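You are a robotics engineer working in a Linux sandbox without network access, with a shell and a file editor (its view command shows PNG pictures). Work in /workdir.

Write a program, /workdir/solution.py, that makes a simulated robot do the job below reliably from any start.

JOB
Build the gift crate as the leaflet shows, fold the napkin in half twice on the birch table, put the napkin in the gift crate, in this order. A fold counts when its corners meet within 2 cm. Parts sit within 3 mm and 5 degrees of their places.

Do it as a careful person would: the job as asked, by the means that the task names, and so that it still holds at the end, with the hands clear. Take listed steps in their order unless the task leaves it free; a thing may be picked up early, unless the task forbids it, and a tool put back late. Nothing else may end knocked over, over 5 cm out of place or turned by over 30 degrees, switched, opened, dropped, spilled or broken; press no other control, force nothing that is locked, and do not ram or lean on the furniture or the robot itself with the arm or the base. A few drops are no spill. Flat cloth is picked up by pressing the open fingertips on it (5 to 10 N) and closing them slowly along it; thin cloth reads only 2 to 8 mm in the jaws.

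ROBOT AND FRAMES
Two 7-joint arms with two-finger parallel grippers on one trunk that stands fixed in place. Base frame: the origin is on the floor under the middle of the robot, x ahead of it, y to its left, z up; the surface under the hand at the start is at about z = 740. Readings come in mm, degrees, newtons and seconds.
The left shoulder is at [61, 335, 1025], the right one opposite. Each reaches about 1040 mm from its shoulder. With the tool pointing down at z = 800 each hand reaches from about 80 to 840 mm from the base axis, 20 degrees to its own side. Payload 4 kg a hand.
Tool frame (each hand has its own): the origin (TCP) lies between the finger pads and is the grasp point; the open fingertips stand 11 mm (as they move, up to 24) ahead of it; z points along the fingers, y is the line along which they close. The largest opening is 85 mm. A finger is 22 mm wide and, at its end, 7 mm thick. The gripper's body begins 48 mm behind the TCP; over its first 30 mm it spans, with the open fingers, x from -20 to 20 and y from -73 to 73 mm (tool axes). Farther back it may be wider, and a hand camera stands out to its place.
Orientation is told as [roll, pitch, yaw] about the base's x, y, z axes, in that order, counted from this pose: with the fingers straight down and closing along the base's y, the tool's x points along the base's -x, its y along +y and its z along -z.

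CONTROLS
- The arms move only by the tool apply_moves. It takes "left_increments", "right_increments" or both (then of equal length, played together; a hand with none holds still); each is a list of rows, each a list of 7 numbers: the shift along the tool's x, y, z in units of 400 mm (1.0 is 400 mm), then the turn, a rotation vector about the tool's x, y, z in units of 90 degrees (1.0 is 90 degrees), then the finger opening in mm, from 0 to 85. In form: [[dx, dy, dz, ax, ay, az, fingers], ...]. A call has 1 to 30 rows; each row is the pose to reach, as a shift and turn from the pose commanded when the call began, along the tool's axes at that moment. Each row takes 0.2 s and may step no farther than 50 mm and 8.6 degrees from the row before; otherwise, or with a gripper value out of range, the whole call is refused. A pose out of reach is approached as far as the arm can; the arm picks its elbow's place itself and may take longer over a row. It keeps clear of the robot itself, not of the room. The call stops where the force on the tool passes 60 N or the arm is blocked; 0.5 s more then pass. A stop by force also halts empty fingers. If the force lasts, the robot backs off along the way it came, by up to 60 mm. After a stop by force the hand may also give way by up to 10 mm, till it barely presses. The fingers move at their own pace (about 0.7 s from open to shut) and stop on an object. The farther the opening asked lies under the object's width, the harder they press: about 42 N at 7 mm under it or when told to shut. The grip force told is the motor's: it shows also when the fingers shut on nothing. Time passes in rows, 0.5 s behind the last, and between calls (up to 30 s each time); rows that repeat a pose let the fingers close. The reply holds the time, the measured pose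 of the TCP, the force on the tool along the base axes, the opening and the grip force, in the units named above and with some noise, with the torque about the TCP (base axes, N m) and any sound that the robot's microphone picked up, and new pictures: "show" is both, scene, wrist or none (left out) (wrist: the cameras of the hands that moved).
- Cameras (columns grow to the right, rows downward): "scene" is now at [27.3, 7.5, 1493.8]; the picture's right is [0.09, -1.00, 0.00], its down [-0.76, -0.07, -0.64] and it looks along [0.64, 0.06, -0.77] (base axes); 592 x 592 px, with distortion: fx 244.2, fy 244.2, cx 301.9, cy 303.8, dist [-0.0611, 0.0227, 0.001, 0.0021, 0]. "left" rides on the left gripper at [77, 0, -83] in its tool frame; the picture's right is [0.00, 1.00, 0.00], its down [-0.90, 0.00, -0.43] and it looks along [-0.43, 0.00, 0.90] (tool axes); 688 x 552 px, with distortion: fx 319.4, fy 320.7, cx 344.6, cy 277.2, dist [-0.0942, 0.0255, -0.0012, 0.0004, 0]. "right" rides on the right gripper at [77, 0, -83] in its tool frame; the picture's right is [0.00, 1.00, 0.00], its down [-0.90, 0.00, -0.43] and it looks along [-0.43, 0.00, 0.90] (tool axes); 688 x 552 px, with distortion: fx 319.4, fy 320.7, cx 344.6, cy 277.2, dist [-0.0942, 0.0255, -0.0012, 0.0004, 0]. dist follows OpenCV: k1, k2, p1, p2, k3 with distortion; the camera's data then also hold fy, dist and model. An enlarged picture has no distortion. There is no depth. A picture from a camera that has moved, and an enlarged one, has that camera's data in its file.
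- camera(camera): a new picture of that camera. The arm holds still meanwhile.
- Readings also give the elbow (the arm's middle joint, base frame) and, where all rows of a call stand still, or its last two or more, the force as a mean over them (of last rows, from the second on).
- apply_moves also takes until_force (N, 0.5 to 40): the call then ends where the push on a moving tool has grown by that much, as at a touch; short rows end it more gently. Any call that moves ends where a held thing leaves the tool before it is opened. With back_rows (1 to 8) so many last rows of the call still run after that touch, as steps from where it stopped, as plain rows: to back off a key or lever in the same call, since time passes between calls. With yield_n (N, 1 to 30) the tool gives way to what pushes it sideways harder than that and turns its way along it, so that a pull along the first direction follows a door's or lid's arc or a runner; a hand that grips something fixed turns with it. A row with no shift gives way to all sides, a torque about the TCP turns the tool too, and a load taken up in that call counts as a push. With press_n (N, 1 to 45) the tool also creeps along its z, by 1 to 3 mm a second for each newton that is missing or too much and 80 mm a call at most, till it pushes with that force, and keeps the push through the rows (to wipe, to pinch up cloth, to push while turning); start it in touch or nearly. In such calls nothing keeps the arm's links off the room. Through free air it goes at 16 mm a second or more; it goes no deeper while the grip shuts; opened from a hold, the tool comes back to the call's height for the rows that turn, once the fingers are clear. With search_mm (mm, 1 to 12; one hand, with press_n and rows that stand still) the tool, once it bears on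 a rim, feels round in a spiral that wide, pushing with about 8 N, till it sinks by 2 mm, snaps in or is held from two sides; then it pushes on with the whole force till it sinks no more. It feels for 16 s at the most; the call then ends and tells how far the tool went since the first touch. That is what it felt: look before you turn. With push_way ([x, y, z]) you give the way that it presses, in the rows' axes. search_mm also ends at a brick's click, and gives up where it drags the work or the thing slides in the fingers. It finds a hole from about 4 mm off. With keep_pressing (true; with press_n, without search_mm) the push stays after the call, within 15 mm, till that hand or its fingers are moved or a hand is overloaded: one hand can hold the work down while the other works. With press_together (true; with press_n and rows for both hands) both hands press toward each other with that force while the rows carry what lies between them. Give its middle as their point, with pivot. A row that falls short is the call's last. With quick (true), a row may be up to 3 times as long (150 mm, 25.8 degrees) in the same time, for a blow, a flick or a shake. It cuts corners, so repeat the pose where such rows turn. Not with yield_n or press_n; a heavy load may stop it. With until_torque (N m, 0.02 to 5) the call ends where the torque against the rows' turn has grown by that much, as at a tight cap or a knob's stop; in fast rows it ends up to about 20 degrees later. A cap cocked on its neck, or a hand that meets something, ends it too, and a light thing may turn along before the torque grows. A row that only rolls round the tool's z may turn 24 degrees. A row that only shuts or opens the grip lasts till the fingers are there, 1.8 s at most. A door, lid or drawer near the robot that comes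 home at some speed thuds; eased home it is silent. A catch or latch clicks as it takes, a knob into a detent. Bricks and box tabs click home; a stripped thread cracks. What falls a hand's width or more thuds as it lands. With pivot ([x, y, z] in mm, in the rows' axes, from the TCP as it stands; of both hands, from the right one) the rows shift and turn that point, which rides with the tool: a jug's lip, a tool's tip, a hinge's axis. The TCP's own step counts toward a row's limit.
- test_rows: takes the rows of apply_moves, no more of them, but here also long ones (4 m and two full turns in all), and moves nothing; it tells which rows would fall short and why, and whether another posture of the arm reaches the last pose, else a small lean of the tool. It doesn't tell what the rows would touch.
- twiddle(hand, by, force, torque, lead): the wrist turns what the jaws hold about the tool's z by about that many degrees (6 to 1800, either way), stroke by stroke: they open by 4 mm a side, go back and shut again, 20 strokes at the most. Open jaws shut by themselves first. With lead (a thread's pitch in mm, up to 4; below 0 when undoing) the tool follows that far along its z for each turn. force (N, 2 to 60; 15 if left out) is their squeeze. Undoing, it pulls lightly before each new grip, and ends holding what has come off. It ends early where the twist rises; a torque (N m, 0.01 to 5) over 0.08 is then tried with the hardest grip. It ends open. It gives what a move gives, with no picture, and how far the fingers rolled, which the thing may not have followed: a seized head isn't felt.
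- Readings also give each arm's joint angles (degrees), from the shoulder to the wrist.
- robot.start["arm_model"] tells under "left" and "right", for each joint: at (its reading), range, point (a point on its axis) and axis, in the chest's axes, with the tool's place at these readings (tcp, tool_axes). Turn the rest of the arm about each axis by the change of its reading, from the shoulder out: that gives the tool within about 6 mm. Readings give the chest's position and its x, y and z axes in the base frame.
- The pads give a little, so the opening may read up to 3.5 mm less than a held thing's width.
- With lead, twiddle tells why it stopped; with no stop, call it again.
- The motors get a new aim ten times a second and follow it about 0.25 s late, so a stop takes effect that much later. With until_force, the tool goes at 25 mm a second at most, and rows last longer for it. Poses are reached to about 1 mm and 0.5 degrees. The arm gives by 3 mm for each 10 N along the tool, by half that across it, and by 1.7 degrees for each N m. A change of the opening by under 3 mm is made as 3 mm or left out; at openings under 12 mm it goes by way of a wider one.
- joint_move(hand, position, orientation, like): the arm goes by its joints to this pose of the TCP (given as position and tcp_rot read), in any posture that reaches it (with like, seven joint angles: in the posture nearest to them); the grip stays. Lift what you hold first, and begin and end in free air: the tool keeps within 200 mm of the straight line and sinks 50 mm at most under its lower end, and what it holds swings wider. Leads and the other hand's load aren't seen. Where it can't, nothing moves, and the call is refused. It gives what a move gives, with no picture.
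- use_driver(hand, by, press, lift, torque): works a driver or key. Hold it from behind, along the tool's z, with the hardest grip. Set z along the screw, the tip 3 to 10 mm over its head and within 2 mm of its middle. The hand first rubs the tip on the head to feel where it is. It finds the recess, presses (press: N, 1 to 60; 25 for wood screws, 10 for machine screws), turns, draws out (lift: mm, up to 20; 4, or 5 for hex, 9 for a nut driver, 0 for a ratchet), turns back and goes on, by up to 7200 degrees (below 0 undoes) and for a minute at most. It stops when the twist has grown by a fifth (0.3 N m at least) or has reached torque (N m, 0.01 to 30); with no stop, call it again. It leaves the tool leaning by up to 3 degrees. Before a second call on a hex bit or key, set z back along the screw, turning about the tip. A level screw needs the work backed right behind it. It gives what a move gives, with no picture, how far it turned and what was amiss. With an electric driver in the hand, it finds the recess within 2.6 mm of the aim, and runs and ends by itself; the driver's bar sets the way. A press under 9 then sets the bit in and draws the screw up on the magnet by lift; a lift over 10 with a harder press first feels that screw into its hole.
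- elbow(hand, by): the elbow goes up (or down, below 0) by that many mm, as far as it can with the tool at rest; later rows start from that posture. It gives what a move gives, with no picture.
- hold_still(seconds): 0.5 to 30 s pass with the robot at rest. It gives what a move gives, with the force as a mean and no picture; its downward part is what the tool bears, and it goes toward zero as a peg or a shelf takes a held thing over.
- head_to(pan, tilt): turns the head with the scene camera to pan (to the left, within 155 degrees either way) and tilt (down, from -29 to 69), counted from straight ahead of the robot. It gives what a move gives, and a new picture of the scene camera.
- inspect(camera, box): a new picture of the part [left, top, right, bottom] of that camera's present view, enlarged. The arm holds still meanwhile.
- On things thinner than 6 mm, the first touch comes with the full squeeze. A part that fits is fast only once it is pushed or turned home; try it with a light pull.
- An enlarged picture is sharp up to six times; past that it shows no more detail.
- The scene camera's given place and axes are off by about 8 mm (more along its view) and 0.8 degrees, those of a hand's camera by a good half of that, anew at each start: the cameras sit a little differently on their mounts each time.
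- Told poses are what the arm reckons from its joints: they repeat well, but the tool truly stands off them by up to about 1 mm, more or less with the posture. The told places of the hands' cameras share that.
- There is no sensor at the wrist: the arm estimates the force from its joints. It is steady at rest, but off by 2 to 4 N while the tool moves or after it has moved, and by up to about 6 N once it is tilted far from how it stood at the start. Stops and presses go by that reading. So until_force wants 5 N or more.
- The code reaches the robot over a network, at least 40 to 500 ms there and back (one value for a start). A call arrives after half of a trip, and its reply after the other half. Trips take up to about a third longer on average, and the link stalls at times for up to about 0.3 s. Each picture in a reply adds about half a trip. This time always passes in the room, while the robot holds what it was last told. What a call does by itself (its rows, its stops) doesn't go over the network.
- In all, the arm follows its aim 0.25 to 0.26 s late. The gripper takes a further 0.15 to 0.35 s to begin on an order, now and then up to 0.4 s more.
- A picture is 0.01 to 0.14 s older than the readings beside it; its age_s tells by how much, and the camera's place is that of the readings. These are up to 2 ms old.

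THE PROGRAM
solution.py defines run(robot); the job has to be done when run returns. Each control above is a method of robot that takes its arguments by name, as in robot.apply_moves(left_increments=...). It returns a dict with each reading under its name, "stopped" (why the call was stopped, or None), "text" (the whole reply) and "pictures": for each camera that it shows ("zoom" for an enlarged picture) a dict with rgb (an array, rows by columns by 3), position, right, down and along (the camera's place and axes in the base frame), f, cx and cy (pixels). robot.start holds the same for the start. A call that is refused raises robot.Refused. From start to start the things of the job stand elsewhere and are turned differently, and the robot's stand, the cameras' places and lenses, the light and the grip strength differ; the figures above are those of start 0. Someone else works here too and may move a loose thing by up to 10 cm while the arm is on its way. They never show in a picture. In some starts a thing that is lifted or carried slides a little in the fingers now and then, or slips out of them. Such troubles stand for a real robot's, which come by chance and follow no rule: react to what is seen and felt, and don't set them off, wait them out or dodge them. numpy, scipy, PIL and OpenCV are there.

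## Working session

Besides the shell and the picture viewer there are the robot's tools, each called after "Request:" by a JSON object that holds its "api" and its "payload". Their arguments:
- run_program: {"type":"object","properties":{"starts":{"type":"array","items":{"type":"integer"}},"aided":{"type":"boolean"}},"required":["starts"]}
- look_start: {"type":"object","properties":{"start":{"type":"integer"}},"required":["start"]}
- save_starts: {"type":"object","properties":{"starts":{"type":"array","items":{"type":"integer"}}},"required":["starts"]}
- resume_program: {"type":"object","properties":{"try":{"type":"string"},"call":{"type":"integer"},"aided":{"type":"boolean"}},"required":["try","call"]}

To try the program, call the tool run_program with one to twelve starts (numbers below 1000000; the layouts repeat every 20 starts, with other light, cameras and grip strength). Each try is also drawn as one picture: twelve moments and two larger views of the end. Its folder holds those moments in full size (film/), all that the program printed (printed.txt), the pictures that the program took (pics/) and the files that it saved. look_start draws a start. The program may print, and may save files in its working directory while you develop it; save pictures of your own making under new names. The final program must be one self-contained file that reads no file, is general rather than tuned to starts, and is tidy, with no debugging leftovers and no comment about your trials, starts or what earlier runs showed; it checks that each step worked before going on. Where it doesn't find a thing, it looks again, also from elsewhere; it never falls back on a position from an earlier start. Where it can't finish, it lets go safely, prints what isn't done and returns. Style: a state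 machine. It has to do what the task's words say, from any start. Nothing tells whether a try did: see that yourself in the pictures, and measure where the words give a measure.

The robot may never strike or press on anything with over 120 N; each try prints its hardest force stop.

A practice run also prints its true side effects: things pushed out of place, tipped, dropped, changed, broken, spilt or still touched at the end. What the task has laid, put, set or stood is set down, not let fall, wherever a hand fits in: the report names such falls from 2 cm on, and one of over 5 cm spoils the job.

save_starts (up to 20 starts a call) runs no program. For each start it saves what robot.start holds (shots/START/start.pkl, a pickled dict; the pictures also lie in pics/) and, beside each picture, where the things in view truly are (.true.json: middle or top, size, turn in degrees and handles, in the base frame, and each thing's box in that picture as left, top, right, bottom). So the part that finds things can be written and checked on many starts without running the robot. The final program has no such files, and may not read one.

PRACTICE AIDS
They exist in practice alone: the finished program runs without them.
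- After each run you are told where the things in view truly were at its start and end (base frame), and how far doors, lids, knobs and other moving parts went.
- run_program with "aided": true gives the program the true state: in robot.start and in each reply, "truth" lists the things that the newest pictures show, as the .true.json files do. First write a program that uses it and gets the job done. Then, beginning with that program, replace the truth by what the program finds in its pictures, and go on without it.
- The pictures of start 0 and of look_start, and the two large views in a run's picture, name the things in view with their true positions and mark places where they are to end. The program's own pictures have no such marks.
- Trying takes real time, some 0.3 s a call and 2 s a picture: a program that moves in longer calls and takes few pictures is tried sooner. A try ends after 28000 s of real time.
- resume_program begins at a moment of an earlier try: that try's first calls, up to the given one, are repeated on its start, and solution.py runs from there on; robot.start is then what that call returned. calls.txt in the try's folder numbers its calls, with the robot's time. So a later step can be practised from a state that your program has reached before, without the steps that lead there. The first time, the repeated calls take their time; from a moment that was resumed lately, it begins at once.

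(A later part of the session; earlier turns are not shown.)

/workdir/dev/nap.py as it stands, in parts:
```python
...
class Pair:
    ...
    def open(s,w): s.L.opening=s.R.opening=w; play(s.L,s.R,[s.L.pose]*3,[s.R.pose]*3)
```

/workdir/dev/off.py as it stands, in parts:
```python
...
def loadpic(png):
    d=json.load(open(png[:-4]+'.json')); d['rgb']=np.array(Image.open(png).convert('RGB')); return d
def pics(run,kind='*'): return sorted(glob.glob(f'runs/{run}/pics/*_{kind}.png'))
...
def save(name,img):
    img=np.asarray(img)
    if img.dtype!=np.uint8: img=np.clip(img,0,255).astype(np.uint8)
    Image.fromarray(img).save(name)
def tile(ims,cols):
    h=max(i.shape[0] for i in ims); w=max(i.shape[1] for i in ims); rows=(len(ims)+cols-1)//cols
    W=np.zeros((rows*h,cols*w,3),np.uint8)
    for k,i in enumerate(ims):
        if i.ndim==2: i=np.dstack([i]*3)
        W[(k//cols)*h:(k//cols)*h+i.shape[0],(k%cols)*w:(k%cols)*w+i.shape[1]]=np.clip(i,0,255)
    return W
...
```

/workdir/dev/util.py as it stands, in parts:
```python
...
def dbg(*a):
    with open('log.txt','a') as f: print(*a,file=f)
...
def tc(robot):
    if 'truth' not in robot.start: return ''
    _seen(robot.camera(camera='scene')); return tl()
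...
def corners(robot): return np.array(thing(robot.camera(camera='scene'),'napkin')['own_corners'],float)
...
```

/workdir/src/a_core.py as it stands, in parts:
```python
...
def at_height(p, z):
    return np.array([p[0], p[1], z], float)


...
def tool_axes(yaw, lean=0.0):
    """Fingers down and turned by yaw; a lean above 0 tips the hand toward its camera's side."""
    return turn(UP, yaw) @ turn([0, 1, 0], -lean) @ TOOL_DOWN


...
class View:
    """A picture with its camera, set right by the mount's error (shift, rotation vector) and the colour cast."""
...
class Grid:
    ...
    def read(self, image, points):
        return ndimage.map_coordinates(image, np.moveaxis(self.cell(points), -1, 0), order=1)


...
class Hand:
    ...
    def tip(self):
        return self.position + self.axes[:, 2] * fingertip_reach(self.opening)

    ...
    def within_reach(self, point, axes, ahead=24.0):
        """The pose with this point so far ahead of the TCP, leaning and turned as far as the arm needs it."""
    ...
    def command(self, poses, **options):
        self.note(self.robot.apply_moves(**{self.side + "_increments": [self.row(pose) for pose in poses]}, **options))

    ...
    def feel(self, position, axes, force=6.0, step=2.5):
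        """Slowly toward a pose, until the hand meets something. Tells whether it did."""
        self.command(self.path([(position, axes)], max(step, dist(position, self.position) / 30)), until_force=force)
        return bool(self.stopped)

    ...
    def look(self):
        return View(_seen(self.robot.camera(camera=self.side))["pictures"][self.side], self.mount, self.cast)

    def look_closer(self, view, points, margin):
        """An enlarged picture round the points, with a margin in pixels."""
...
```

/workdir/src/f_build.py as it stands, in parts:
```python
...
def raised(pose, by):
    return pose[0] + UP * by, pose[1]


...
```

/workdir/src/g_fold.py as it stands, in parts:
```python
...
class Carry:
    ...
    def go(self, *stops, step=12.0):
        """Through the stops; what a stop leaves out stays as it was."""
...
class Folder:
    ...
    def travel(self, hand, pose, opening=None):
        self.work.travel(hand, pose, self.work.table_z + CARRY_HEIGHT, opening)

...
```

```bash
cd /workdir; cat dev/lastpics.py; cat dev/off.py | head -70; ls runs/107_start162/pics | tail -30
```

```text
# usage: lastpics.py run# "z-2 z-1 l-4 r-1 ..." cols width
exec(open('dev/off.py').read())
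ims=[]; W=int(sys.argv[4]) if len(sys.argv)>4 else 480
for r in runs_of(*map(int,sys.argv[1].split(','))):
    if len(sys.argv)>5 and r.split('start')[1] not in sys.argv[5].split(): continue
    for k in sys.argv[2].split():
        P=pics(r,dict(z='zoom',l='left',r='right',s='scene')[k[0]])
        try: im=Image.open(P[int(k[1:])]).convert('RGB')
        except IndexError: ims.append(np.zeros((5,5,3))); continue
        im=np.array(im.resize((W,int(W*im.height/im.width)))); cv2.putText(im,r[4:]+' '+k,(4,14),0,0.5,(255,255,255)); ims.append(im)
save('v/a.png',tile(ims,int(sys.argv[3])))
import json,glob,os,pickle,sys,time
import numpy as np
from PIL import Image
def loadpic(png):
    d=json.load(open(png[:-4]+'.json')); d['rgb']=np.array(Image.open(png).convert('RGB')); return d
def pics(run,kind='*'): return sorted(glob.glob(f'runs/{run}/pics/*_{kind}.png'))
def truth(s): return json.load(open(f'shots/{s%20}/pics/000_scene.true.json'))['things']
for f in sorted(glob.glob('src/*.py')): exec(compile(open(f).read(),f,'exec'))
np.set_printoptions(precision=2,suppress=True,linewidth=200)
def save(name,img):
    img=np.asarray(img)
    if img.dtype!=np.uint8: img=np.clip(img,0,255).astype(np.uint8)
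    Image.fromarray(img).save(name)
def tile(ims,cols):
    h=max(i.shape[0] for i in ims); w=max(i.shape[1] for i in ims); rows=(len(ims)+cols-1)//cols
    W=np.zeros((rows*h,cols*w,3),np.uint8)
    for k,i in enumerate(ims):
        if i.ndim==2: i=np.dstack([i]*3)
        W[(k//cols)*h:(k//cols)*h+i.shape[0],(k%cols)*w:(k%cols)*w+i.shape[1]]=np.clip(i,0,255)
    return W
import re
def run_mount(run):
    for l in open(f'runs/{run}/log.txt'):
        if l.startswith('mount'): return np.array(re.findall(r'-?\d+\.?\d*',l[l.index('['):l.index(']')]),float)
def run_start(run): return int(run.split('start')[1])
def runs_of(*n): return [os.path.basename(d) for k in n for d in sorted(glob.glob(f'runs/{k:03d}_start*'))]
def tslat(t):
    c=np.array(t['centre'])+UP*4.8; return Slat(t['name'].split()[0],[c+heading(t['yaw'])*104*e for e in (-1,1)])
def tcrate(s):
    c=[t for t in truth(s) if t['name']=='gift crate' and 'centre' in t][0]; return Crate(at_height(c['centre'],751),c['yaw']+90)
def tstand(s):
    l=[t for t in truth(s) if t['name']=='crate leaflet'][0]; a=l['yaw']+90
    return Stand(at_height(np.array(l['centre'])-heading(a)*93-heading(a+90)*210,740),a)
def tool_of(v):
    told=np.column_stack([v.picture[k] for k in ("right","down","along")])
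    a=np.radians(25.5); C=np.array([[0,1,0],[-np.cos(a),0,-np.sin(a)],[-np.sin(a),0,np.cos(a)]]).T
    axes=told@C.T; return np.array(v.picture['position'])-axes@[77,0,-83],axes
def held_pics(run):
    m=run_mount(run); P=pics(run,'right'); cast=colour_cast(View(loadpic(P[2]),m),tstand(run_start(run))); out=[]
    for p in P:
        z=json.load(open(p[:-4]+'.json'))['position'][2]
        if 885<z<945:
            v=View(loadpic(p),m,cast); pos,ax=tool_of(v); v.name=p
            for c in ('purple','orange'):
                if paint(v,pos+np.array([[x,y,17] for x in (30,50,70) for y in (-5,5)])@ax.T,c).mean()>0.8: out.append((v,(pos,ax),c))
    return out
def logvec(run,key):
    for l in open(f'runs/{run}/log.txt'):
        if l.startswith(key): return np.array(re.findall(r'-?\d+\.?\d*',l[l.index('['):l.index(']')]),float)
def lviews(run,kind='left'): 
    out=[]
    for p in pics(run,kind):
        v=View(loadpic(p),logvec(run,'mount L'),logvec(run,'cast')); v.name=p; out.append(v)
    return out
def up(img): return img[::-1,::-1]
116_scene.json
116_scene.png
122_scene.json
122_scene.png
125_scene.json
125_scene.png
126_scene.json
126_scene.png
127_zoom.json
127_zoom.png
130_scene.json
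130_scene.png
133_scene.json
133_scene.png
134_scene.json
134_scene.png
137_left.json
137_left.png
148_scene.json
148_scene.png
150_scene.json
150_scene.png
152_scene.json
152_scene.png
159_scene.json
159_scene.png
162_scene.json
162_scene.png
164_left.json
164_left.png
```

```bash
cd /workdir; rm -f v/a.png; python3 - <<'F'
exec(open('dev/off.py').read())
ims=[]
for s in (162,171,176,167):
    r=f'107_start{s}'
    P=pics(r,'left')
    for p in P[-2:]:
        v=View(loadpic(p))
        im=np.array(Image.open(p).convert('RGB'))
        ims.append(im)
save('v/a.png',tile([cv2.resize(i[60:500,100:600],(750,660),interpolation=cv2.INTER_CUBIC) for i in ims[:4]],2))
F
```

```text
(no output)
```

View /workdir/v/a.png

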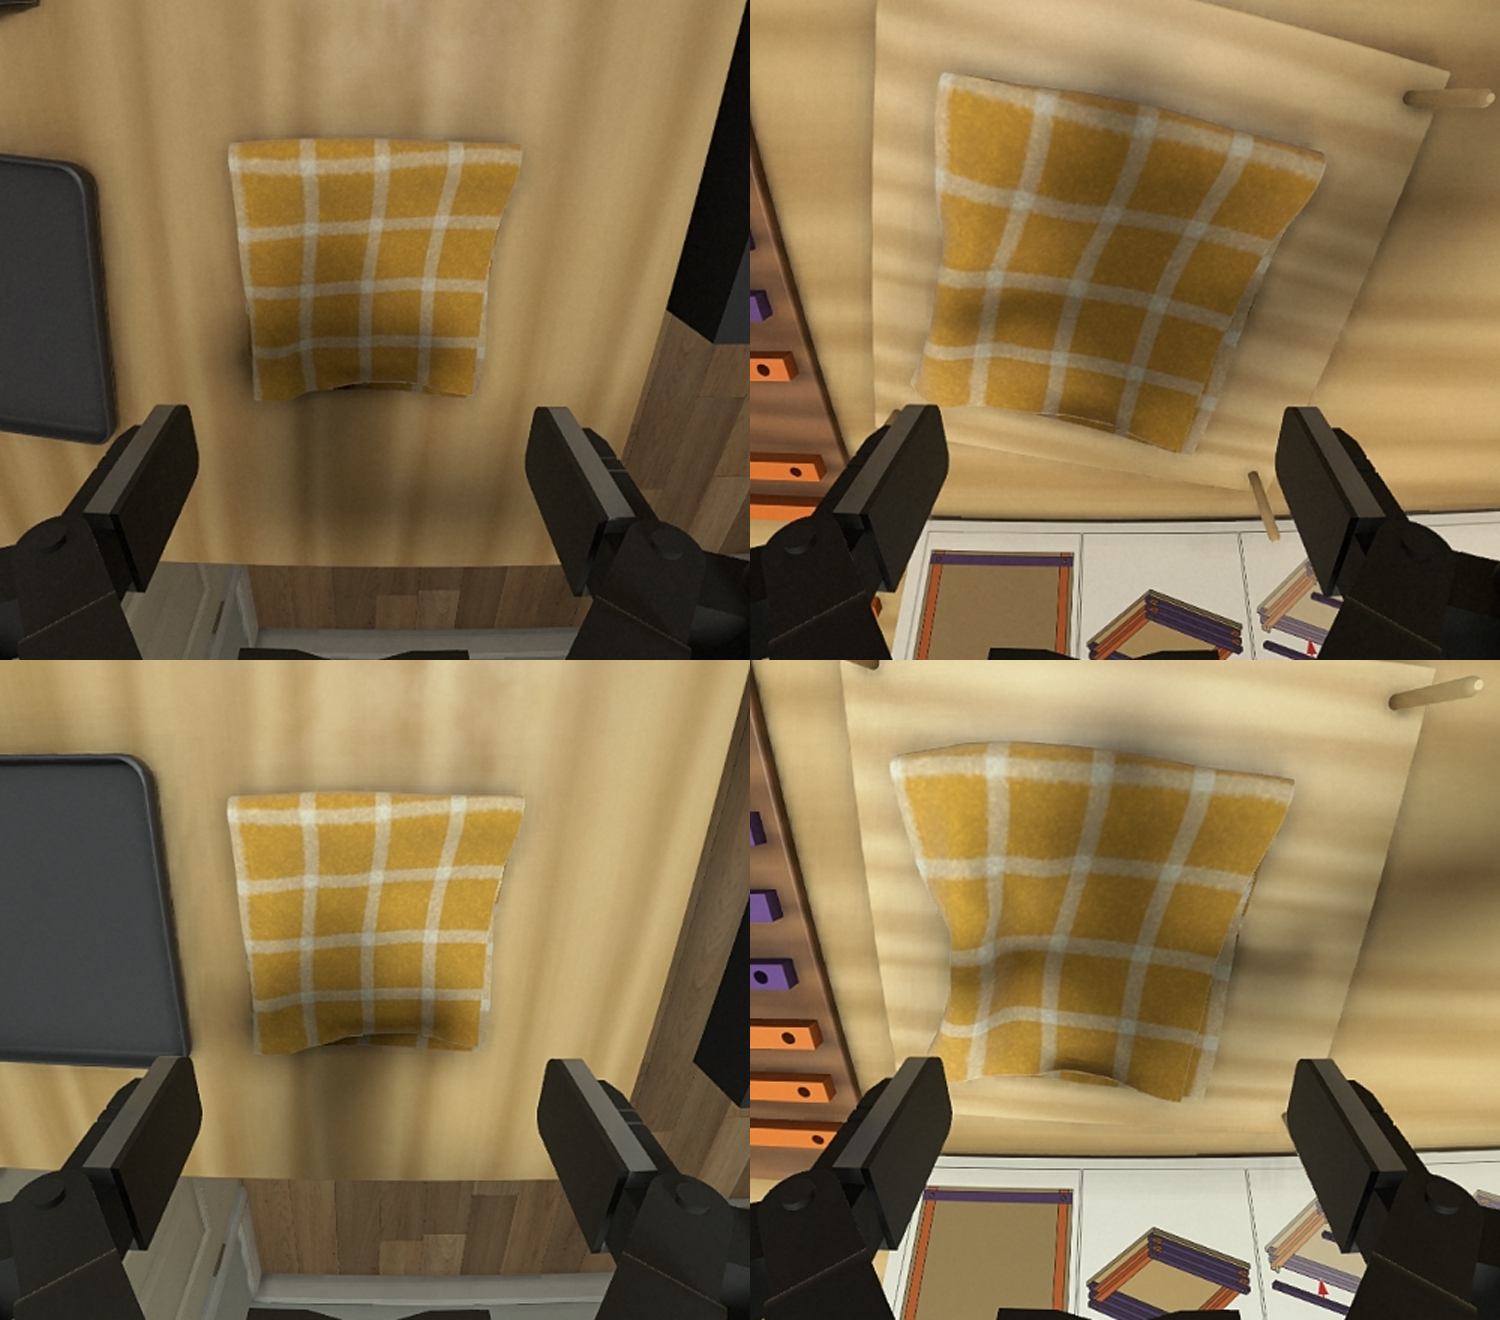

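```bash
cd /workdir; cat dev/mark; grep MARK runs/107_start171/log.txt; bash dev/mark 107 2>/dev/null | head -30; ls dev/e5*.py; cat dev/e56.py
```

```text
cd /workdir; for d in runs/$(printf %03d $1)_*; do echo -n "$d: "; grep MARK $d/log.txt | while read a n t; do echo -n "$n=$(awk -v t=$t '$2+0<=t+0.051 {c=$1} END {print c}' $d/calls.txt) "; done; echo; done
MARK built 23.1
MARK flat 157.9
MARK half 214.4
MARK quarter 257.0
runs/107_start143: built=4 flat=73 half=102 quarter=126 
runs/107_start160: built=6 flat=68 half=93 quarter=119 
runs/107_start161: built=6 flat=71 half=94 quarter=118 
runs/107_start162: built=4 flat=66 half=90 quarter=112 
runs/107_start166: built=5 flat=66 half=95 quarter=118 
runs/107_start167: built=6 flat=67 half=92 quarter=114 
runs/107_start169: built=5 flat=70 half=96 quarter=118 
runs/107_start170: built=5 flat=69 half=98 quarter=121 
runs/107_start171: built=5 flat=64 half=88 quarter=111 
runs/107_start172: built=6 flat=72 half=101 quarter=124 
runs/107_start174: built=4 flat=62 half=91 quarter=117 
runs/107_start176: built=5 flat=67 half=91 quarter=117 
dev/e5.py
dev/e50.py
dev/e51.py
dev/e52.py
dev/e53.py
dev/e54.py
dev/e55.py
dev/e56.py
dev/e57.py
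@resumed
def run(w,f,robot):
    transfer9(f,robot,**V)
```

```bash
cd /workdir; cat > dev/e58.py <<'F'
@resumed
def run(w,f,robot):
    L=f.left; C=corners(robot); F=C[[0,3]].mean(0); dbg('start',tc(robot))
    def side(P,yaw):
        f.travel(L,L.within_reach(P,tool_axes(yaw,45),90),85); v=L.look()
    def press(p,force,secs,yaw=0):
        pose=L.within_reach(at_height(p,740),tool_axes(yaw))
        f.travel(L,raised(pose,50),0); L.go(raised(pose,25)); L.feel(*raised(pose,-8),6)
        L.command([L.pose]*int(secs*5),press_n=force); z=L.tip[2]; L.go(raised(pose,50),step=15); dbg('press',p-F,force,z,tc(robot))
    side(at_height(F+[40,-10,0],745),0)
    press(F+[70,-17,0],35,5); side(at_height(F+[40,-10,0],745),0)
    press(F+[20,-17,0],35,5); side(at_height(F+[40,-10,0],745),0)
    press(F+[70,-2,0],35,5); side(at_height(F+[40,-10,0],745),0)
F
bash dev/rs e58 107_start171 "V={}"
```

```text
(no output)
```

Request:
{"api": "resume_program", "payload": {"try": "107_start171", "call": 111, "aided": true}}

```text
start 171: the program ran to its end; ended at 276 s after 10 calls; force stops 0; side effects: none; picture: runs/108_start171/film.png
truly, at the start (base frame, mm): gift crate middle [453.0, -188.0, 770.0], turned -94.0 degrees; purple slat middle [293.0, -409.0, 752.0], turned -93.0 degrees; purple slat middle [334.0, -470.0, 752.0], turned -90.0 degrees; orange slat middle [511.0, -468.0, 752.0], turned -90.0 degrees; orange slat middle [547.0, -470.0, 752.0], turned -90.0 degrees; purple slat middle [365.0, -517.0, 752.0], turned 89.0 degrees; purple slat middle [405.0, -468.0, 752.0], turned -90.0 degrees; orange slat middle [582.0, -472.0, 752.0], turned -90.0 degrees; orange slat middle [708.0, -471.0, 744.0], turned 117.0 degrees; purple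 slat middle [440.0, -470.0, 752.0], turned -90.0 degrees; purple slat middle [476.0, -472.0, 752.0], turned -90.0 degrees; napkin middle [658.0, 317.0, 759.0], its own corners [[584.0, 412.0, 745.0], [576.0, 230.0, 756.0], [730.0, 219.0, 745.0], [743.0, 400.0, 745.0]], 30% lying open; birch table top [548.0, -50.0, 740.0], turned -90.0 degrees; gift crate top [453.0, -188.0, 751.0], turned -94.0 degrees; slat board middle [458.0, -470.0, 744.0], turned -90.0 degrees; crate leaflet middle [698.0, -108.0, 873.0], turned -89.0 degrees
truly, at the end (base frame, mm): gift crate middle [453.0, -188.0, 770.0], turned -94.0 degrees; purple slat middle [293.0, -409.0, 752.0], turned -93.0 degrees; purple slat middle [334.0, -470.0, 752.0], turned -90.0 degrees; orange slat middle [511.0, -468.0, 752.0], turned -90.0 degrees; orange slat middle [547.0, -470.0, 752.0], turned -90.0 degrees; purple slat middle [365.0, -517.0, 752.0], turned 89.0 degrees; purple slat middle [405.0, -468.0, 752.0], turned -90.0 degrees; orange slat middle [582.0, -472.0, 752.0], turned -90.0 degrees; orange slat middle [708.0, -471.0, 744.0], turned 117.0 degrees; purple slat middle [440.0, -470.0, 752.0], turned -90.0 degrees; purple slat middle [476.0, -472.0, 752.0], turned -90.0 degrees; napkin middle [451.0, 320.0, 744.0], its own corners [[377.0, 394.0, 741.0], [372.0, 407.0, 743.0], [381.0, 394.0, 758.0], [375.0, 388.0, 741.0]], 27% lying open; birch table top [548.0, -50.0, 740.0], turned -90.0 degrees; gift crate top [453.0, -188.0, 751.0], turned -94.0 degrees; napkin tray middle [659.0, 316.0, 748.0], turned -92.0 degrees; slat board middle [458.0, -470.0, 744.0], turned -90.0 degrees
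```

```bash
cd /workdir; bash dev/lg; rm -f v/a.png; python3 dev/lastpics.py 108 "l-4 l-3 l-2 l-1" 2 688
```

```text
runs/108_start171
start T[[378,395,742],[374,408,744],[381,395,758],[376,389,741]] all=20
int the arm fell short
int t=276.2 left p=[445.9 375.2 799.9] rot=[-0.4,0.2,14.5] F=[-0.1,-0.3,-0.6] w=0.0 q=[-33,39,-37,115,37,38,137] stop=None
int t=257.0 right p=[ 400.4 -248.  1019.4] rot=[0.3,-0.2,-89.7] F=[-0.4,1.3,-0.3] w=60.0 q=[-11,9,-28,103,5,69,71] stop=None
int []
int []
```

View /workdir/v/a.png

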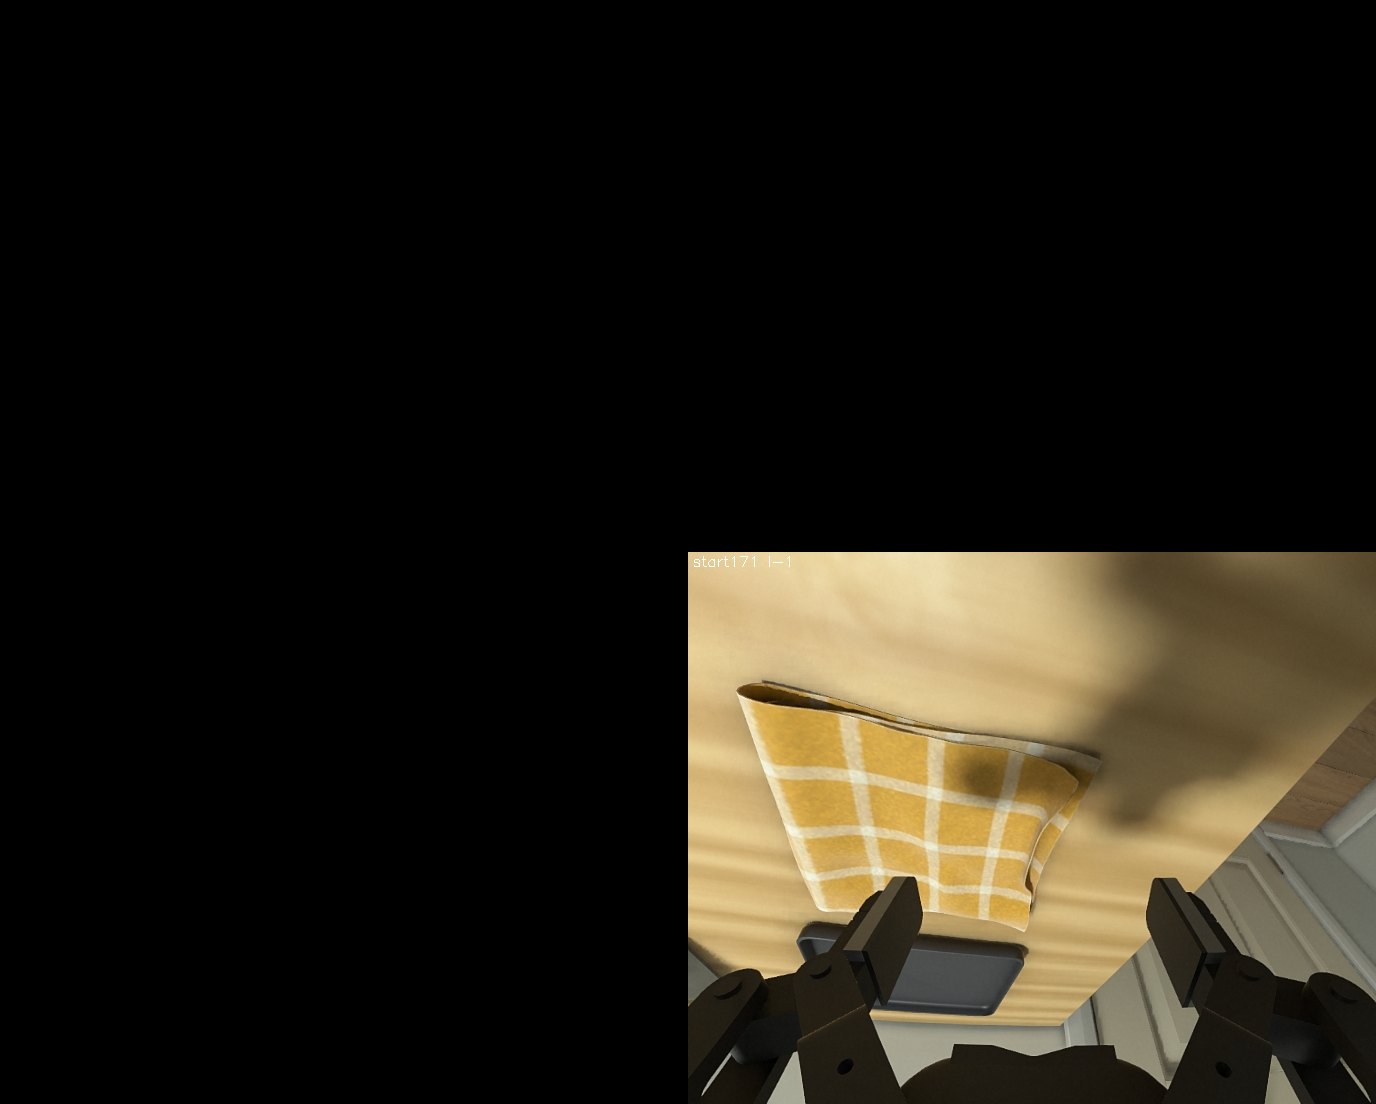

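```bash
cd /workdir; cat > dev/e58.py <<'F'
@resumed
def run(w,f,robot):
    L=f.left; C=corners(robot); F=C[[0,3]].mean(0); dbg('start',tc(robot))
    def side(P,yaw):
        f.travel(L,L.within_reach(P,tool_axes(yaw,45),90),85); v=L.look()
    def press(p,force,secs,yaw=90):
        pose=L.within_reach(at_height(p,740),tool_axes(yaw))
        f.travel(L,raised(pose,50),0); L.go(raised(pose,25)); L.feel(*raised(pose,-8),6)
        L.command([L.pose]*int(secs*5),press_n=force); z=L.tip[2]; L.go(raised(pose,50),step=15); dbg('press',p-F,force,z,tc(robot))
    press(F+[70,-17,0],35,5); side(at_height(F+[40,-10,0],745),20)
    press(F+[20,-17,0],35,5); 
    press(F+[70,-2,0],35,5); side(at_height(F+[40,-10,0],745),20)
F
bash dev/rs e58 107_start171 "V={}"
```

```text
(no output)
```

Request:
{"api": "resume_program", "payload": {"try": "107_start171", "call": 111, "aided": true}}

```text
start 171: the program ran to its end; ended at 271 s after 8 calls; force stops 0; side effects: none; picture: runs/109_start171/film.png
truly, at the start (base frame, mm): gift crate middle [453.0, -188.0, 770.0], turned -94.0 degrees; purple slat middle [293.0, -409.0, 752.0], turned -93.0 degrees; purple slat middle [334.0, -470.0, 752.0], turned -90.0 degrees; orange slat middle [511.0, -468.0, 752.0], turned -90.0 degrees; orange slat middle [547.0, -470.0, 752.0], turned -90.0 degrees; purple slat middle [365.0, -517.0, 752.0], turned 89.0 degrees; purple slat middle [405.0, -468.0, 752.0], turned -90.0 degrees; orange slat middle [582.0, -472.0, 752.0], turned -90.0 degrees; orange slat middle [708.0, -471.0, 744.0], turned 117.0 degrees; purple slat middle [440.0, -470.0, 752.0], turned -90.0 degrees; purple slat middle [476.0, -472.0, 752.0], turned -90.0 degrees; napkin middle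 [658.0, 317.0, 759.0], its own corners [[584.0, 412.0, 745.0], [576.0, 230.0, 756.0], [730.0, 219.0, 745.0], [743.0, 400.0, 745.0]], 30% lying open; birch table top [548.0, -50.0, 740.0], turned -90.0 degrees; gift crate top [453.0, -188.0, 751.0], turned -94.0 degrees; slat board middle [458.0, -470.0, 744.0], turned -90.0 degrees; crate leaflet middle [698.0, -108.0, 873.0], turned -89.0 degrees
truly, at the end (base frame, mm): gift crate middle [453.0, -188.0, 770.0], turned -94.0 degrees; purple slat middle [293.0, -409.0, 752.0], turned -93.0 degrees; purple slat middle [334.0, -470.0, 752.0], turned -90.0 degrees; orange slat middle [511.0, -468.0, 752.0], turned -90.0 degrees; orange slat middle [547.0, -470.0, 752.0], turned -90.0 degrees; purple slat middle [365.0, -517.0, 752.0], turned 89.0 degrees; purple slat middle [405.0, -468.0, 752.0], turned -90.0 degrees; orange slat middle [582.0, -472.0, 752.0], turned -90.0 degrees; orange slat middle [708.0, -471.0, 744.0], turned 117.0 degrees; purple slat middle [440.0, -470.0, 752.0], turned -90.0 degrees; purple slat middle [476.0, -472.0, 752.0], turned -90.0 degrees; napkin middle [450.0, 323.0, 744.0], its own corners [[376.0, 395.0, 741.0], [370.0, 409.0, 742.0], [378.0, 400.0, 757.0], [374.0, 389.0, 741.0]], 28% lying open; birch table top [548.0, -50.0, 740.0], turned -90.0 degrees; gift crate top [453.0, -188.0, 751.0], turned -94.0 degrees; napkin tray middle [659.0, 316.0, 748.0], turned -92.0 degrees; slat board middle [458.0, -470.0, 744.0], turned -90.0 degrees
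```

```bash
cd /workdir; bash dev/lg; rm -f v/a.png; python3 dev/lastpics.py 109 "l-2 l-1" 2 688
```

```text
runs/109_start171
start T[[378,395,742],[374,408,744],[381,395,758],[376,389,741]] all=20
int the arm fell short
int t=271.1 left p=[446.5 375.7 798. ] rot=[-0.1,0.0,90.4] F=[-0.1,0.4,2.9] w=0.0 q=[-18,34,-16,116,17,32,80] stop=None
int t=257.0 right p=[ 400.4 -248.  1019.4] rot=[0.3,-0.2,-89.7] F=[-0.4,1.3,-0.3] w=60.0 q=[-11,9,-28,103,5,69,71] stop=None
int []
int []
```

View /workdir/v/a.png

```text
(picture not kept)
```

```bash
cd /workdir; grep -l "^laid" runs/*/log.txt | tr '\n' ' '; for f in $(grep -l "^laid" runs/*/log.txt); do echo "## $f"; grep -E "^(VAR|plough|laid|over|left|IN)" $f | sed 's/array//g; s/ d03=[0-9]* d12=[0-9]*//; s/\[(\[[^T]*T/T/' | cut -c1-140; done | head -120
```

```text
runs/029_start114/log.txt runs/029_start117/log.txt runs/030_start117/log.txt runs/031_start101/log.txt runs/031_start114/log.txt runs/031_start117/log.txt runs/042_start114/log.txt runs/049_start114/log.txt runs/050_start114/log.txt runs/051_start114/log.txt runs/052_start114/log.txt runs/053_start121/log.txt runs/053_start123/log.txt runs/053_start128/log.txt runs/053_start132/log.txt runs/053_start135/log.txt runs/053_start138/log.txt runs/059_start123/log.txt runs/062_start123/log.txt runs/064_start123/log.txt runs/067_start123/log.txt runs/068_start123/log.txt runs/069_start123/log.txt runs/075_start123/log.txt runs/076_start123/log.txt runs/077_start123/log.txt runs/078_start123/log.txt runs/079_start123/log.txt runs/090_start132/log.txt ## runs/029_start114/log.txt
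laid T[[620, 420, 752], [619, 105, 759], [390, 111, 741], [415, 432, 744]] all=386
laid T[[416, 347, 741], [353, 145, 741], [381, 94, 741], [348, 413, 742]] all=321
laid T[[304, 330, 745], [364, 242, 741], [408, 183, 741], [334, 215, 742]] all=180
## runs/029_start117/log.txt
laid T[[519, 472, 747], [489, 156, 743], [276, 141, 741], [275, 462, 743]] all=411
laid T[[302, 478, 742], [278, 165, 742], [252, 138, 741], [242, 460, 743]] all=344
INTERRUPTED the arm fell short
## runs/030_start117/log.txt
laid T[[273, 475, 741], [267, 163, 741], [267, 145, 741], [273, 467, 744]] all=330
## runs/031_start101/log.txt
laid T[[438, 521, 748], [424, 207, 745], [304, 152, 741], [259, 467, 743]] all=393
laid T[[248, 522, 746], [243, 206, 744], [446, 185, 741], [428, 503, 745]] all=391
laid T[[296, 507, 745], [313, 191, 744], [399, 194, 741], [455, 502, 763]] all=342
INTERRUPTED the arm fell short
## runs/031_start114/log.txt
laid T[[526, 366, 742], [517, 129, 742], [355, 109, 741], [359, 430, 743]] all=340
laid T[[347, 440, 742], [331, 124, 741], [531, 106, 742], [531, 426, 746]] all=381
laid T[[407, 440, 742], [392, 122, 741], [419, 98, 741], [405, 417, 741]] all=342
laid T[[407, 154, 742], [423, 182, 741], [393, 214, 741], [419, 164, 741]] all=62
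## runs/031_start117/log.txt
laid T[[453, 457, 784], [423, 165, 763], [345, 101, 760], [268, 369, 742]] all=373
laid T[[234, 465, 748], [249, 155, 748], [433, 158, 746], [433, 468, 743]] all=366
laid T[[293, 468, 747], [310, 151, 743], [328, 145, 741], [324, 466, 741]] all=325
INTERRUPTED the arm fell short
## runs/042_start114/log.txt
laid [[533, 408, 744], [501, 97, 741]] bottom 313 top 312 [0.6, -4.1, 0.5] [-0.2, 4.4, 0.4] 2.1 1.5
## runs/049_start114/log.txt
laid T[[388, 346, 744], [401, 231, 740], [497, 302, 741], [499, 289, 754]] all=125
## runs/050_start114/log.txt
laid T[[524, 311, 742], [489, 306, 741], [511, 274, 741], [516, 293, 756]] all=39
over T[[563, -95, 817], [537, -99, 811], [540, -126, 820], [550, -84, 834]] all=45
IN T[[561, -72, 754], [527, -80, 752], [541, -107, 752], [550, -87, 770]] all=40
## runs/051_start114/log.txt
laid T[[521, 198, 741], [518, 329, 861], [516, 320, 870], [508, 208, 743]] all=178
## runs/052_start114/log.txt
laid T[[569, 123, 742], [499, 305, 768], [441, 337, 861], [386, 208, 743]] all=276
over T[[433, -146, 821], [475, -84, 937], [423, -145, 890], [395, -178, 876]] all=138
IN T[[432, -146, 755], [493, -172, 763], [434, -193, 753], [367, -243, 741]] all=146
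## runs/053_start121/log.txt
laid T[[323, 199, 743], [206, 323, 745], [426, 374, 868], [397, 192, 745]] all=257
INTERRUPTED stopped in row 23 (left hand): the arm was blocked (hand on the other arm); the commanded pose is now the measured one
## runs/053_start123/log.txt
laid T[[415, 196, 741], [426, 331, 866], [294, 261, 750], [260, 185, 741]] all=254
INTERRUPTED an arm fell short
## runs/053_start128/log.txt
laid T[[332, 244, 741], [338, 332, 798], [421, 361, 864], [401, 259, 741]] all=192
INTERRUPTED an arm fell short
## runs/053_start132/log.txt
laid T[[480, 107, 746], [477, 275, 853], [452, 272, 876], [448, 149, 741]] all=212
over T[[503, -42, 741], [536, -133, 929], [534, -161, 944], [466, -61, 757]] all=237
IN T[[512, -36, 741], [536, -252, 752], [537, -285, 765], [473, -59, 758]] all=251
INTERRUPTED the arm fell short
## runs/053_start135/log.txt
laid T[[477, 234, 741], [475, 360, 868], [437, 367, 890], [437, 266, 741]] all=204
over T[[526, 52, 893], [483, 43, 955], [457, 25, 976], [414, 91, 741]] all=248
IN T[[537, -1, 753], [493, -54, 767], [469, -86, 769], [410, 97, 741]] all=194
INTERRUPTED the arm fell short
## runs/053_start138/log.txt
laid T[[544, 158, 741], [518, 280, 869], [530, 289, 867], [529, 102, 741]] all=225
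INTERRUPTED stopped in row 21 (left hand): the arm was blocked (hand on the other arm); the commanded pose is now the measured one
## runs/059_start123/log.txt
laid T[[219, 380, 741], [436, 150, 742], [420, 127, 741], [238, 393, 741]] all=323
laid T[[247, 289, 748], [268, 267, 741], [312, 348, 741], [294, 383, 750]] all=119
## runs/062_start123/log.txt
laid T[[294, 447, 742], [295, 127, 741], [297, 118, 741], [298, 438, 741]] all=329
## runs/064_start123/log.txt
laid T[[321, 395, 742], [321, 75, 741], [323, 66, 741], [325, 386, 741]] all=329
## runs/067_start123/log.txt
laid T[[272, 176, 741], [278, 186, 741], [304, 337, 741], [245, 359, 762]] all=186
## runs/068_start123/log.txt
laid T[[292, 171, 742], [316, 221, 740], [297, 214, 741], [291, 183, 742]] all=55
## runs/069_start123/log.txt
laid T[[283, 192, 741], [300, 210, 741], [245, 306, 741], [252, 302, 744]] all=120
## runs/075_start123/log.txt
laid T[[323, 392, 742], [322, 73, 741], [324, 66, 741], [325, 385, 741]] all=326
laid T[[327, 239, 741], [346, 233, 741], [351, 250, 741], [351, 250, 742]] all=26
## runs/076_start123/log.txt
laid T[[327, 250, 741], [349, 172, 740], [350, 255, 741], [340, 255, 744]] all=84
## runs/077_start123/log.txt
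laid T[[321, 240, 742], [336, 229, 741], [338, 243, 741], [335, 245, 742]] all=19
## runs/078_start123/log.txt
laid T[[306, 113, 741], [315, 127, 741], [301, 139, 741], [303, 128, 743]] all=26
## runs/079_start123/log.txt
laid T[[350, 169, 741], [358, 161, 743], [362, 159, 741], [358, 166, 741]] all=16
## runs/090_start132/log.txt
plough [4.8, 3.6] T[[378, 394, 741], [373, 106, 742], [382, 106, 741], [374, 387, 741]] all=288
laid T[[346, 105, 741], [373, 330, 850], [382, 331, 849], [374, 93, 741]] all=261
over T[[349, 92, 741], [358, 126, 748], [367, 126, 747], [377, 81, 741]] all=49
left T[[348, 90, 741], [362, 114, 747], [368, 119, 743], [376, 78, 741]] all=42
plough [2.8, 4.3] T[[387, 97, 751], [387, 113, 766], [390, 115, 753], [388, 95, 767]] all=24
IN T[[414, -293, 758], [407, -273, 771], [418, -273, 765], [423, -303, 770]] all=34 [ 473. -202.  751.] 3.0
```

```bash
cd /workdir; cat > dev/e58.py <<'F'
@resumed
def run(w,f,robot):
    L=f.left; C=corners(robot); F=C[[0,3]].mean(0); dbg('start',tc(robot))
    def side(P,yaw,lean=45):
        f.travel(L,L.within_reach(P,tool_axes(yaw,lean),60),85); v=L.look(); L.look_closer(v,np.array([P+[-80,0,0],P+[80,0,0],P+[0,-40,0],P+[0,30,20]]),10)
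    def press(p,force,secs,yaw=90):
        pose=L.within_reach(at_height(p,740),tool_axes(yaw))
        f.travel(L,raised(pose,50),0) if L.opening else L.go(raised(pose,35)); L.go(raised(pose,25)); L.feel(*raised(pose,-8),6)
        L.command([L.pose]*int(secs*5),press_n=force); z=L.tip[2]; L.command([raised(pose,20),raised(pose,45)]); dbg('press',p-F,force,z,tc(robot))
    P=at_height(F+[75,0,0],745)
    side(P,90,50)
    for x in (115,95,75,55,35,15): press(F+[x,-5,0],12,1.5,180)
    side(P,90,50)
    side(P,180,50)
F
bash dev/rs e58 107_start171 "V={}"
```

```text
(no output)
```

Request:
{"api": "resume_program", "payload": {"try": "107_start171", "call": 111, "aided": true}}

```text
start 171: the program ran to its end; ended at 335 s after 51 calls; force stops 0; side effects: none; picture: runs/110_start171/film.png
truly, at the start (base frame, mm): gift crate middle [453.0, -188.0, 770.0], turned -94.0 degrees; purple slat middle [293.0, -409.0, 752.0], turned -93.0 degrees; purple slat middle [334.0, -470.0, 752.0], turned -90.0 degrees; orange slat middle [511.0, -468.0, 752.0], turned -90.0 degrees; orange slat middle [547.0, -470.0, 752.0], turned -90.0 degrees; purple slat middle [365.0, -517.0, 752.0], turned 89.0 degrees; purple slat middle [405.0, -468.0, 752.0], turned -90.0 degrees; orange slat middle [582.0, -472.0, 752.0], turned -90.0 degrees; orange slat middle [708.0, -471.0, 744.0], turned 117.0 degrees; purple slat middle [440.0, -470.0, 752.0], turned -90.0 degrees; purple slat middle [476.0, -472.0, 752.0], turned -90.0 degrees; napkin middle [658.0, 317.0, 759.0], its own corners [[584.0, 412.0, 745.0], [576.0, 230.0, 756.0], [730.0, 219.0, 745.0], [743.0, 400.0, 745.0]], 30% lying open; birch table top [548.0, -50.0, 740.0], turned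 -90.0 degrees; gift crate top [453.0, -188.0, 751.0], turned -94.0 degrees; slat board middle [458.0, -470.0, 744.0], turned -90.0 degrees; crate leaflet middle [698.0, -108.0, 873.0], turned -89.0 degrees
truly, at the end (base frame, mm): gift crate middle [453.0, -188.0, 770.0], turned -94.0 degrees; purple slat middle [293.0, -409.0, 752.0], turned -93.0 degrees; purple slat middle [334.0, -470.0, 752.0], turned -90.0 degrees; orange slat middle [511.0, -468.0, 752.0], turned -90.0 degrees; orange slat middle [547.0, -470.0, 752.0], turned -90.0 degrees; purple slat middle [365.0, -517.0, 752.0], turned 89.0 degrees; purple slat middle [405.0, -468.0, 752.0], turned -90.0 degrees; orange slat middle [582.0, -472.0, 752.0], turned -90.0 degrees; orange slat middle [708.0, -471.0, 744.0], turned 117.0 degrees; purple slat middle [440.0, -470.0, 752.0], turned -90.0 degrees; purple slat middle [476.0, -472.0, 752.0], turned -90.0 degrees; napkin middle [451.0, 320.0, 744.0], its own corners [[378.0, 394.0, 741.0], [373.0, 408.0, 742.0], [378.0, 398.0, 750.0], [376.0, 389.0, 741.0]], 27% lying open; birch table top [548.0, -50.0, 740.0], turned -90.0 degrees; gift crate top [453.0, -188.0, 751.0], turned -94.0 degrees; napkin tray middle [659.0, 316.0, 748.0], turned -92.0 degrees; slat board middle [458.0, -470.0, 744.0], turned -90.0 degrees
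```

```bash
cd /workdir; bash dev/lg; rm -f v/a.png; python3 dev/lastpics.py 110 "z-3 z-2 z-1" 2 688
```

```text
runs/110_start171
start T[[378,395,742],[374,408,744],[381,395,758],[376,389,741]] all=20
press [115.  -5.   0.] 12 742.5003655396417 T[[378,395,741],[374,408,743],[381,396,756],[376,389,741]] all=19
press [95. -5.  0.] 12 742.3001827700714 T[[378,395,741],[374,408,743],[380,396,755],[376,389,741]] all=19
press [75. -5.  0.] 12 742.2003655396418 T[[378,395,741],[374,408,742],[380,397,754],[376,389,741]] all=19
press [55. -5.  0.] 12 742.3004752002704 T[[378,395,741],[374,408,742],[379,397,752],[376,389,741]] all=19
press [35. -5.  0.] 12 742.5001827700714 T[[378,395,741],[374,408,742],[379,398,751],[376,389,741]] all=19
press [15. -5.  0.] 12 742.5001827700714 T[[378,394,741],[373,408,742],[378,398,750],[376,389,741]] all=19
```

View /workdir/v/a.png

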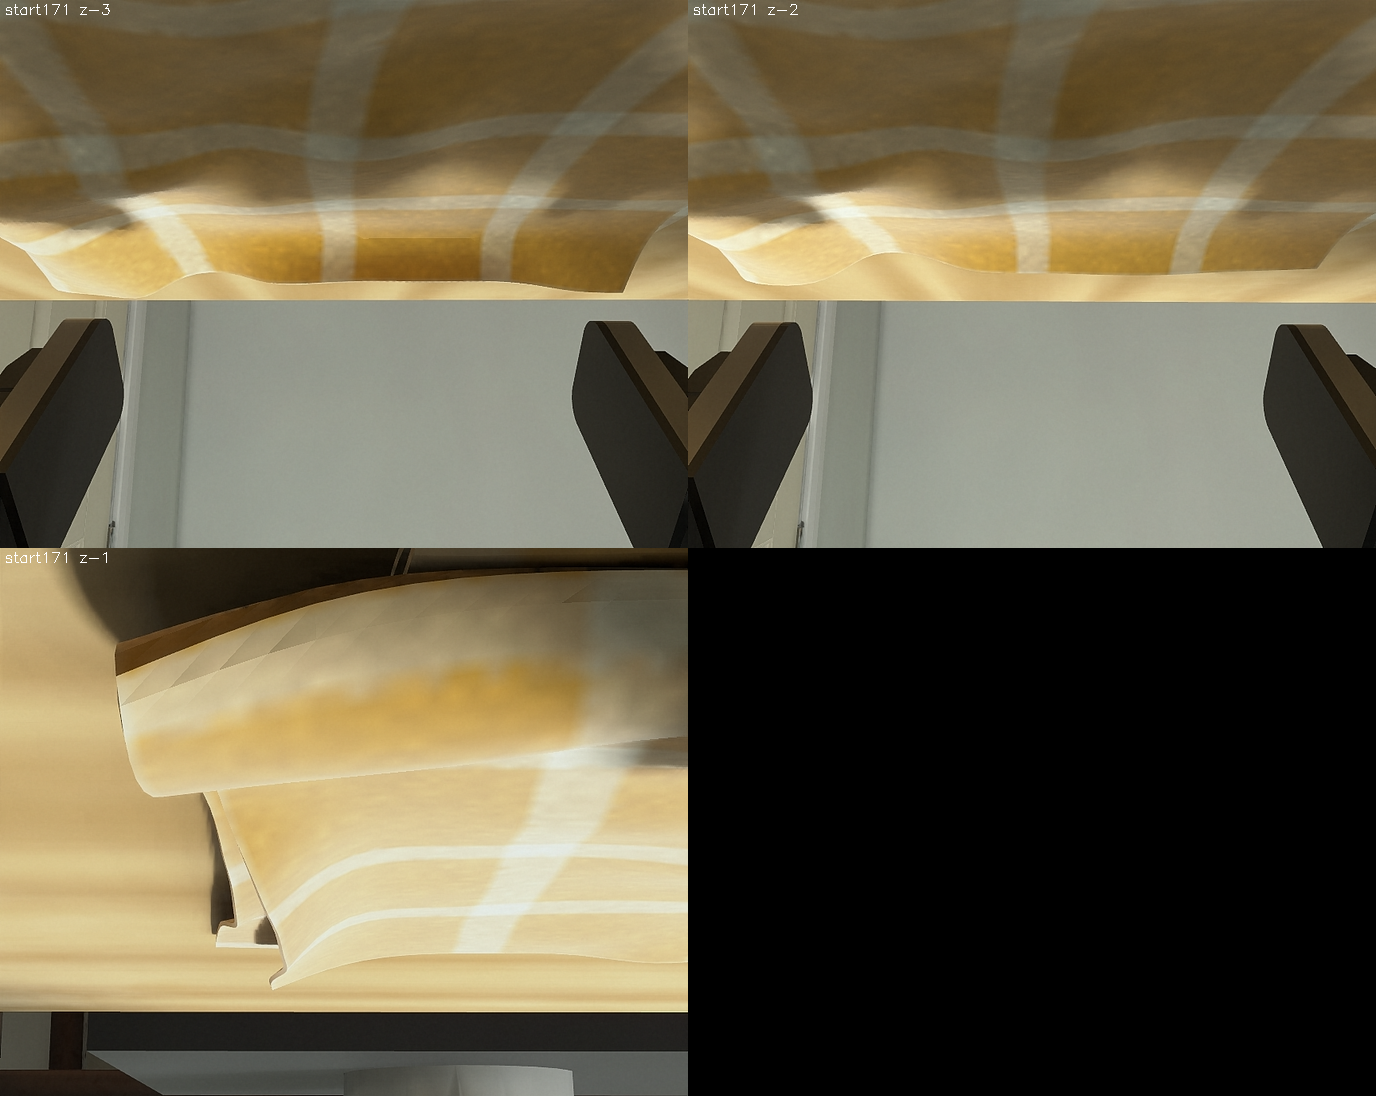

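```bash
cd /workdir; grep -E "INTERRUPTED|^int [a-z]|TROUBLE" runs/0[89]*/log.txt runs/10*/log.txt | grep -v "^.*int t=" | cut -c1-190 | tail -50; cat dev/sh
```

```text
runs/080_start145/log.txt:int stopped in row 13 (left hand): the force on the tool passed its limit at 74 N (the readings are from after the stop) (hand on the other arm); the commanded pose
runs/080_start157/log.txt:int the arm fell short
runs/083_start104/log.txt:TROUBLE pinch_half keeps failing
runs/083_start105/log.txt:INTERRUPTED stopped in row 1 (left hand): the force on the tool passed its limit at 67 N (the readings are from after the stop) (hand on the other arm); the command
runs/083_start105/log.txt:TROUBLE stopped
runs/083_start121/log.txt:TROUBLE pinch_half keeps failing
runs/083_start123/log.txt:TROUBLE pinch_quarter keeps failing
runs/083_start126/log.txt:TROUBLE pinch_half keeps failing
runs/083_start132/log.txt:TROUBLE pinch_half keeps failing
runs/083_start135/log.txt:TROUBLE pinch_quarter keeps failing
runs/083_start138/log.txt:TROUBLE pinch_half keeps failing
runs/084_start102/log.txt:TROUBLE the corners lie too close together
runs/084_start104/log.txt:INTERRUPTED an arm fell short t=724.3 right p=[374.7 304.8 776.4] rot=[-2.4, 6.8, 171.8] F=[-0.4, -45.7, -1.8] w=54.5 q=[76, 69, 32, 43, -26, 69, -64] stop=None
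runs/084_start104/log.txt:TROUBLE stopped
runs/084_start105/log.txt:INTERRUPTED stopped in row 14 (right hand): the force on the tool passed its limit at 64 N (the readings are from after the stop); the commanded pose is now the mea
runs/084_start105/log.txt:TROUBLE the half is untidy
runs/084_start107/log.txt:INTERRUPTED stopped in row 5 (right hand): the held thing left the tool; the commanded pose is now the measured one t=548.4 right p=[396.8 115.4 805.2] rot=[0.0, -0
runs/084_start107/log.txt:TROUBLE stopped
runs/084_start109/log.txt:TROUBLE the corners lie too close together
runs/084_start111/log.txt:INTERRUPTED the arm fell short t=775.5 right p=[ 400.5 -247.6 1020.5] rot=[-0.3, -0.3, -90.1] F=[-0.5, -0.2, 0.3] w=60.4 q=[47, 8, 38, 104, -5, 70, 83] stop=None
runs/084_start111/log.txt:TROUBLE stopped
runs/084_start114/log.txt:TROUBLE the corners lie too close together
runs/084_start117/log.txt:INTERRUPTED the arm fell short t=798.9 right p=[ 399.9 -162.5 1019.8] rot=[0.3, -0.1, -90.1] F=[-0.2, -0.4, -0.2] w=60.5 q=[21, 12, -6, 98, 2, 70, 62] stop=None
runs/084_start117/log.txt:TROUBLE stopped
runs/084_start121/log.txt:TROUBLE the napkin is out of reach
runs/084_start123/log.txt:INTERRUPTED stopped in row 5 (right hand): the held thing left the tool; the commanded pose is now the measured one t=110.5 right p=[ 295.3 -123.9  852.3] rot=[0.4,
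runs/084_start123/log.txt:TROUBLE choose_slat keeps failing
runs/084_start132/log.txt:INTERRUPTED an arm fell short t=744.7 right p=[416.2 293.2 819. ] rot=[-2.0, 8.7, 171.1] F=[-4.8, -19.3, 2.6] w=54.0 q=[69, 67, 20, 37, -11, 73, -67] stop=None
runs/084_start132/log.txt:TROUBLE stopped
runs/093_start165/log.txt:TROUBLE the corners lie too close together
runs/093_start165/log.txt:int no half
runs/093_start171/log.txt:int the napkin has left the fingers
runs/093_start176/log.txt:int the arm fell short
runs/095_start169/log.txt:int the arm fell short
runs/095_start171/log.txt:int the arm fell short
runs/095_start172/log.txt:int an arm fell short
runs/095_start174/log.txt:int the arm fell short
runs/096_start163/log.txt:int hands too close -20
runs/096_start170/log.txt:int an arm fell short
runs/097_start143/log.txt:int an arm fell short
runs/097_start167/log.txt:int an arm fell short
runs/097_start170/log.txt:int stopped in row 3 (right hand): the held thing left the tool; the commanded pose is now the measured one
runs/097_start172/log.txt:int an arm fell short
runs/097_start176/log.txt:int an arm fell short
runs/108_start171/log.txt:int the arm fell short
runs/109_start171/log.txt:int the arm fell short
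# usage: sh run# [regex of lines]; compact log
cd /workdir; for d in runs/$(printf %03d $1)_*; do echo "## $d"; grep -E "^(${2:-.})" $d/log.txt | sed 's/array//g; s/  */ /g; s/\.0\b//g; s/, /,/g; s/\. *\([], ]\)/\1/g; s/[()]//g; s/,74[0-4]\]/]/g; s/\],\[/|/g; s/\[\[/[/g; s/\]\]/]/g' | cut -c1-${3:-170}; tail -2 $d/printed.txt; done
```

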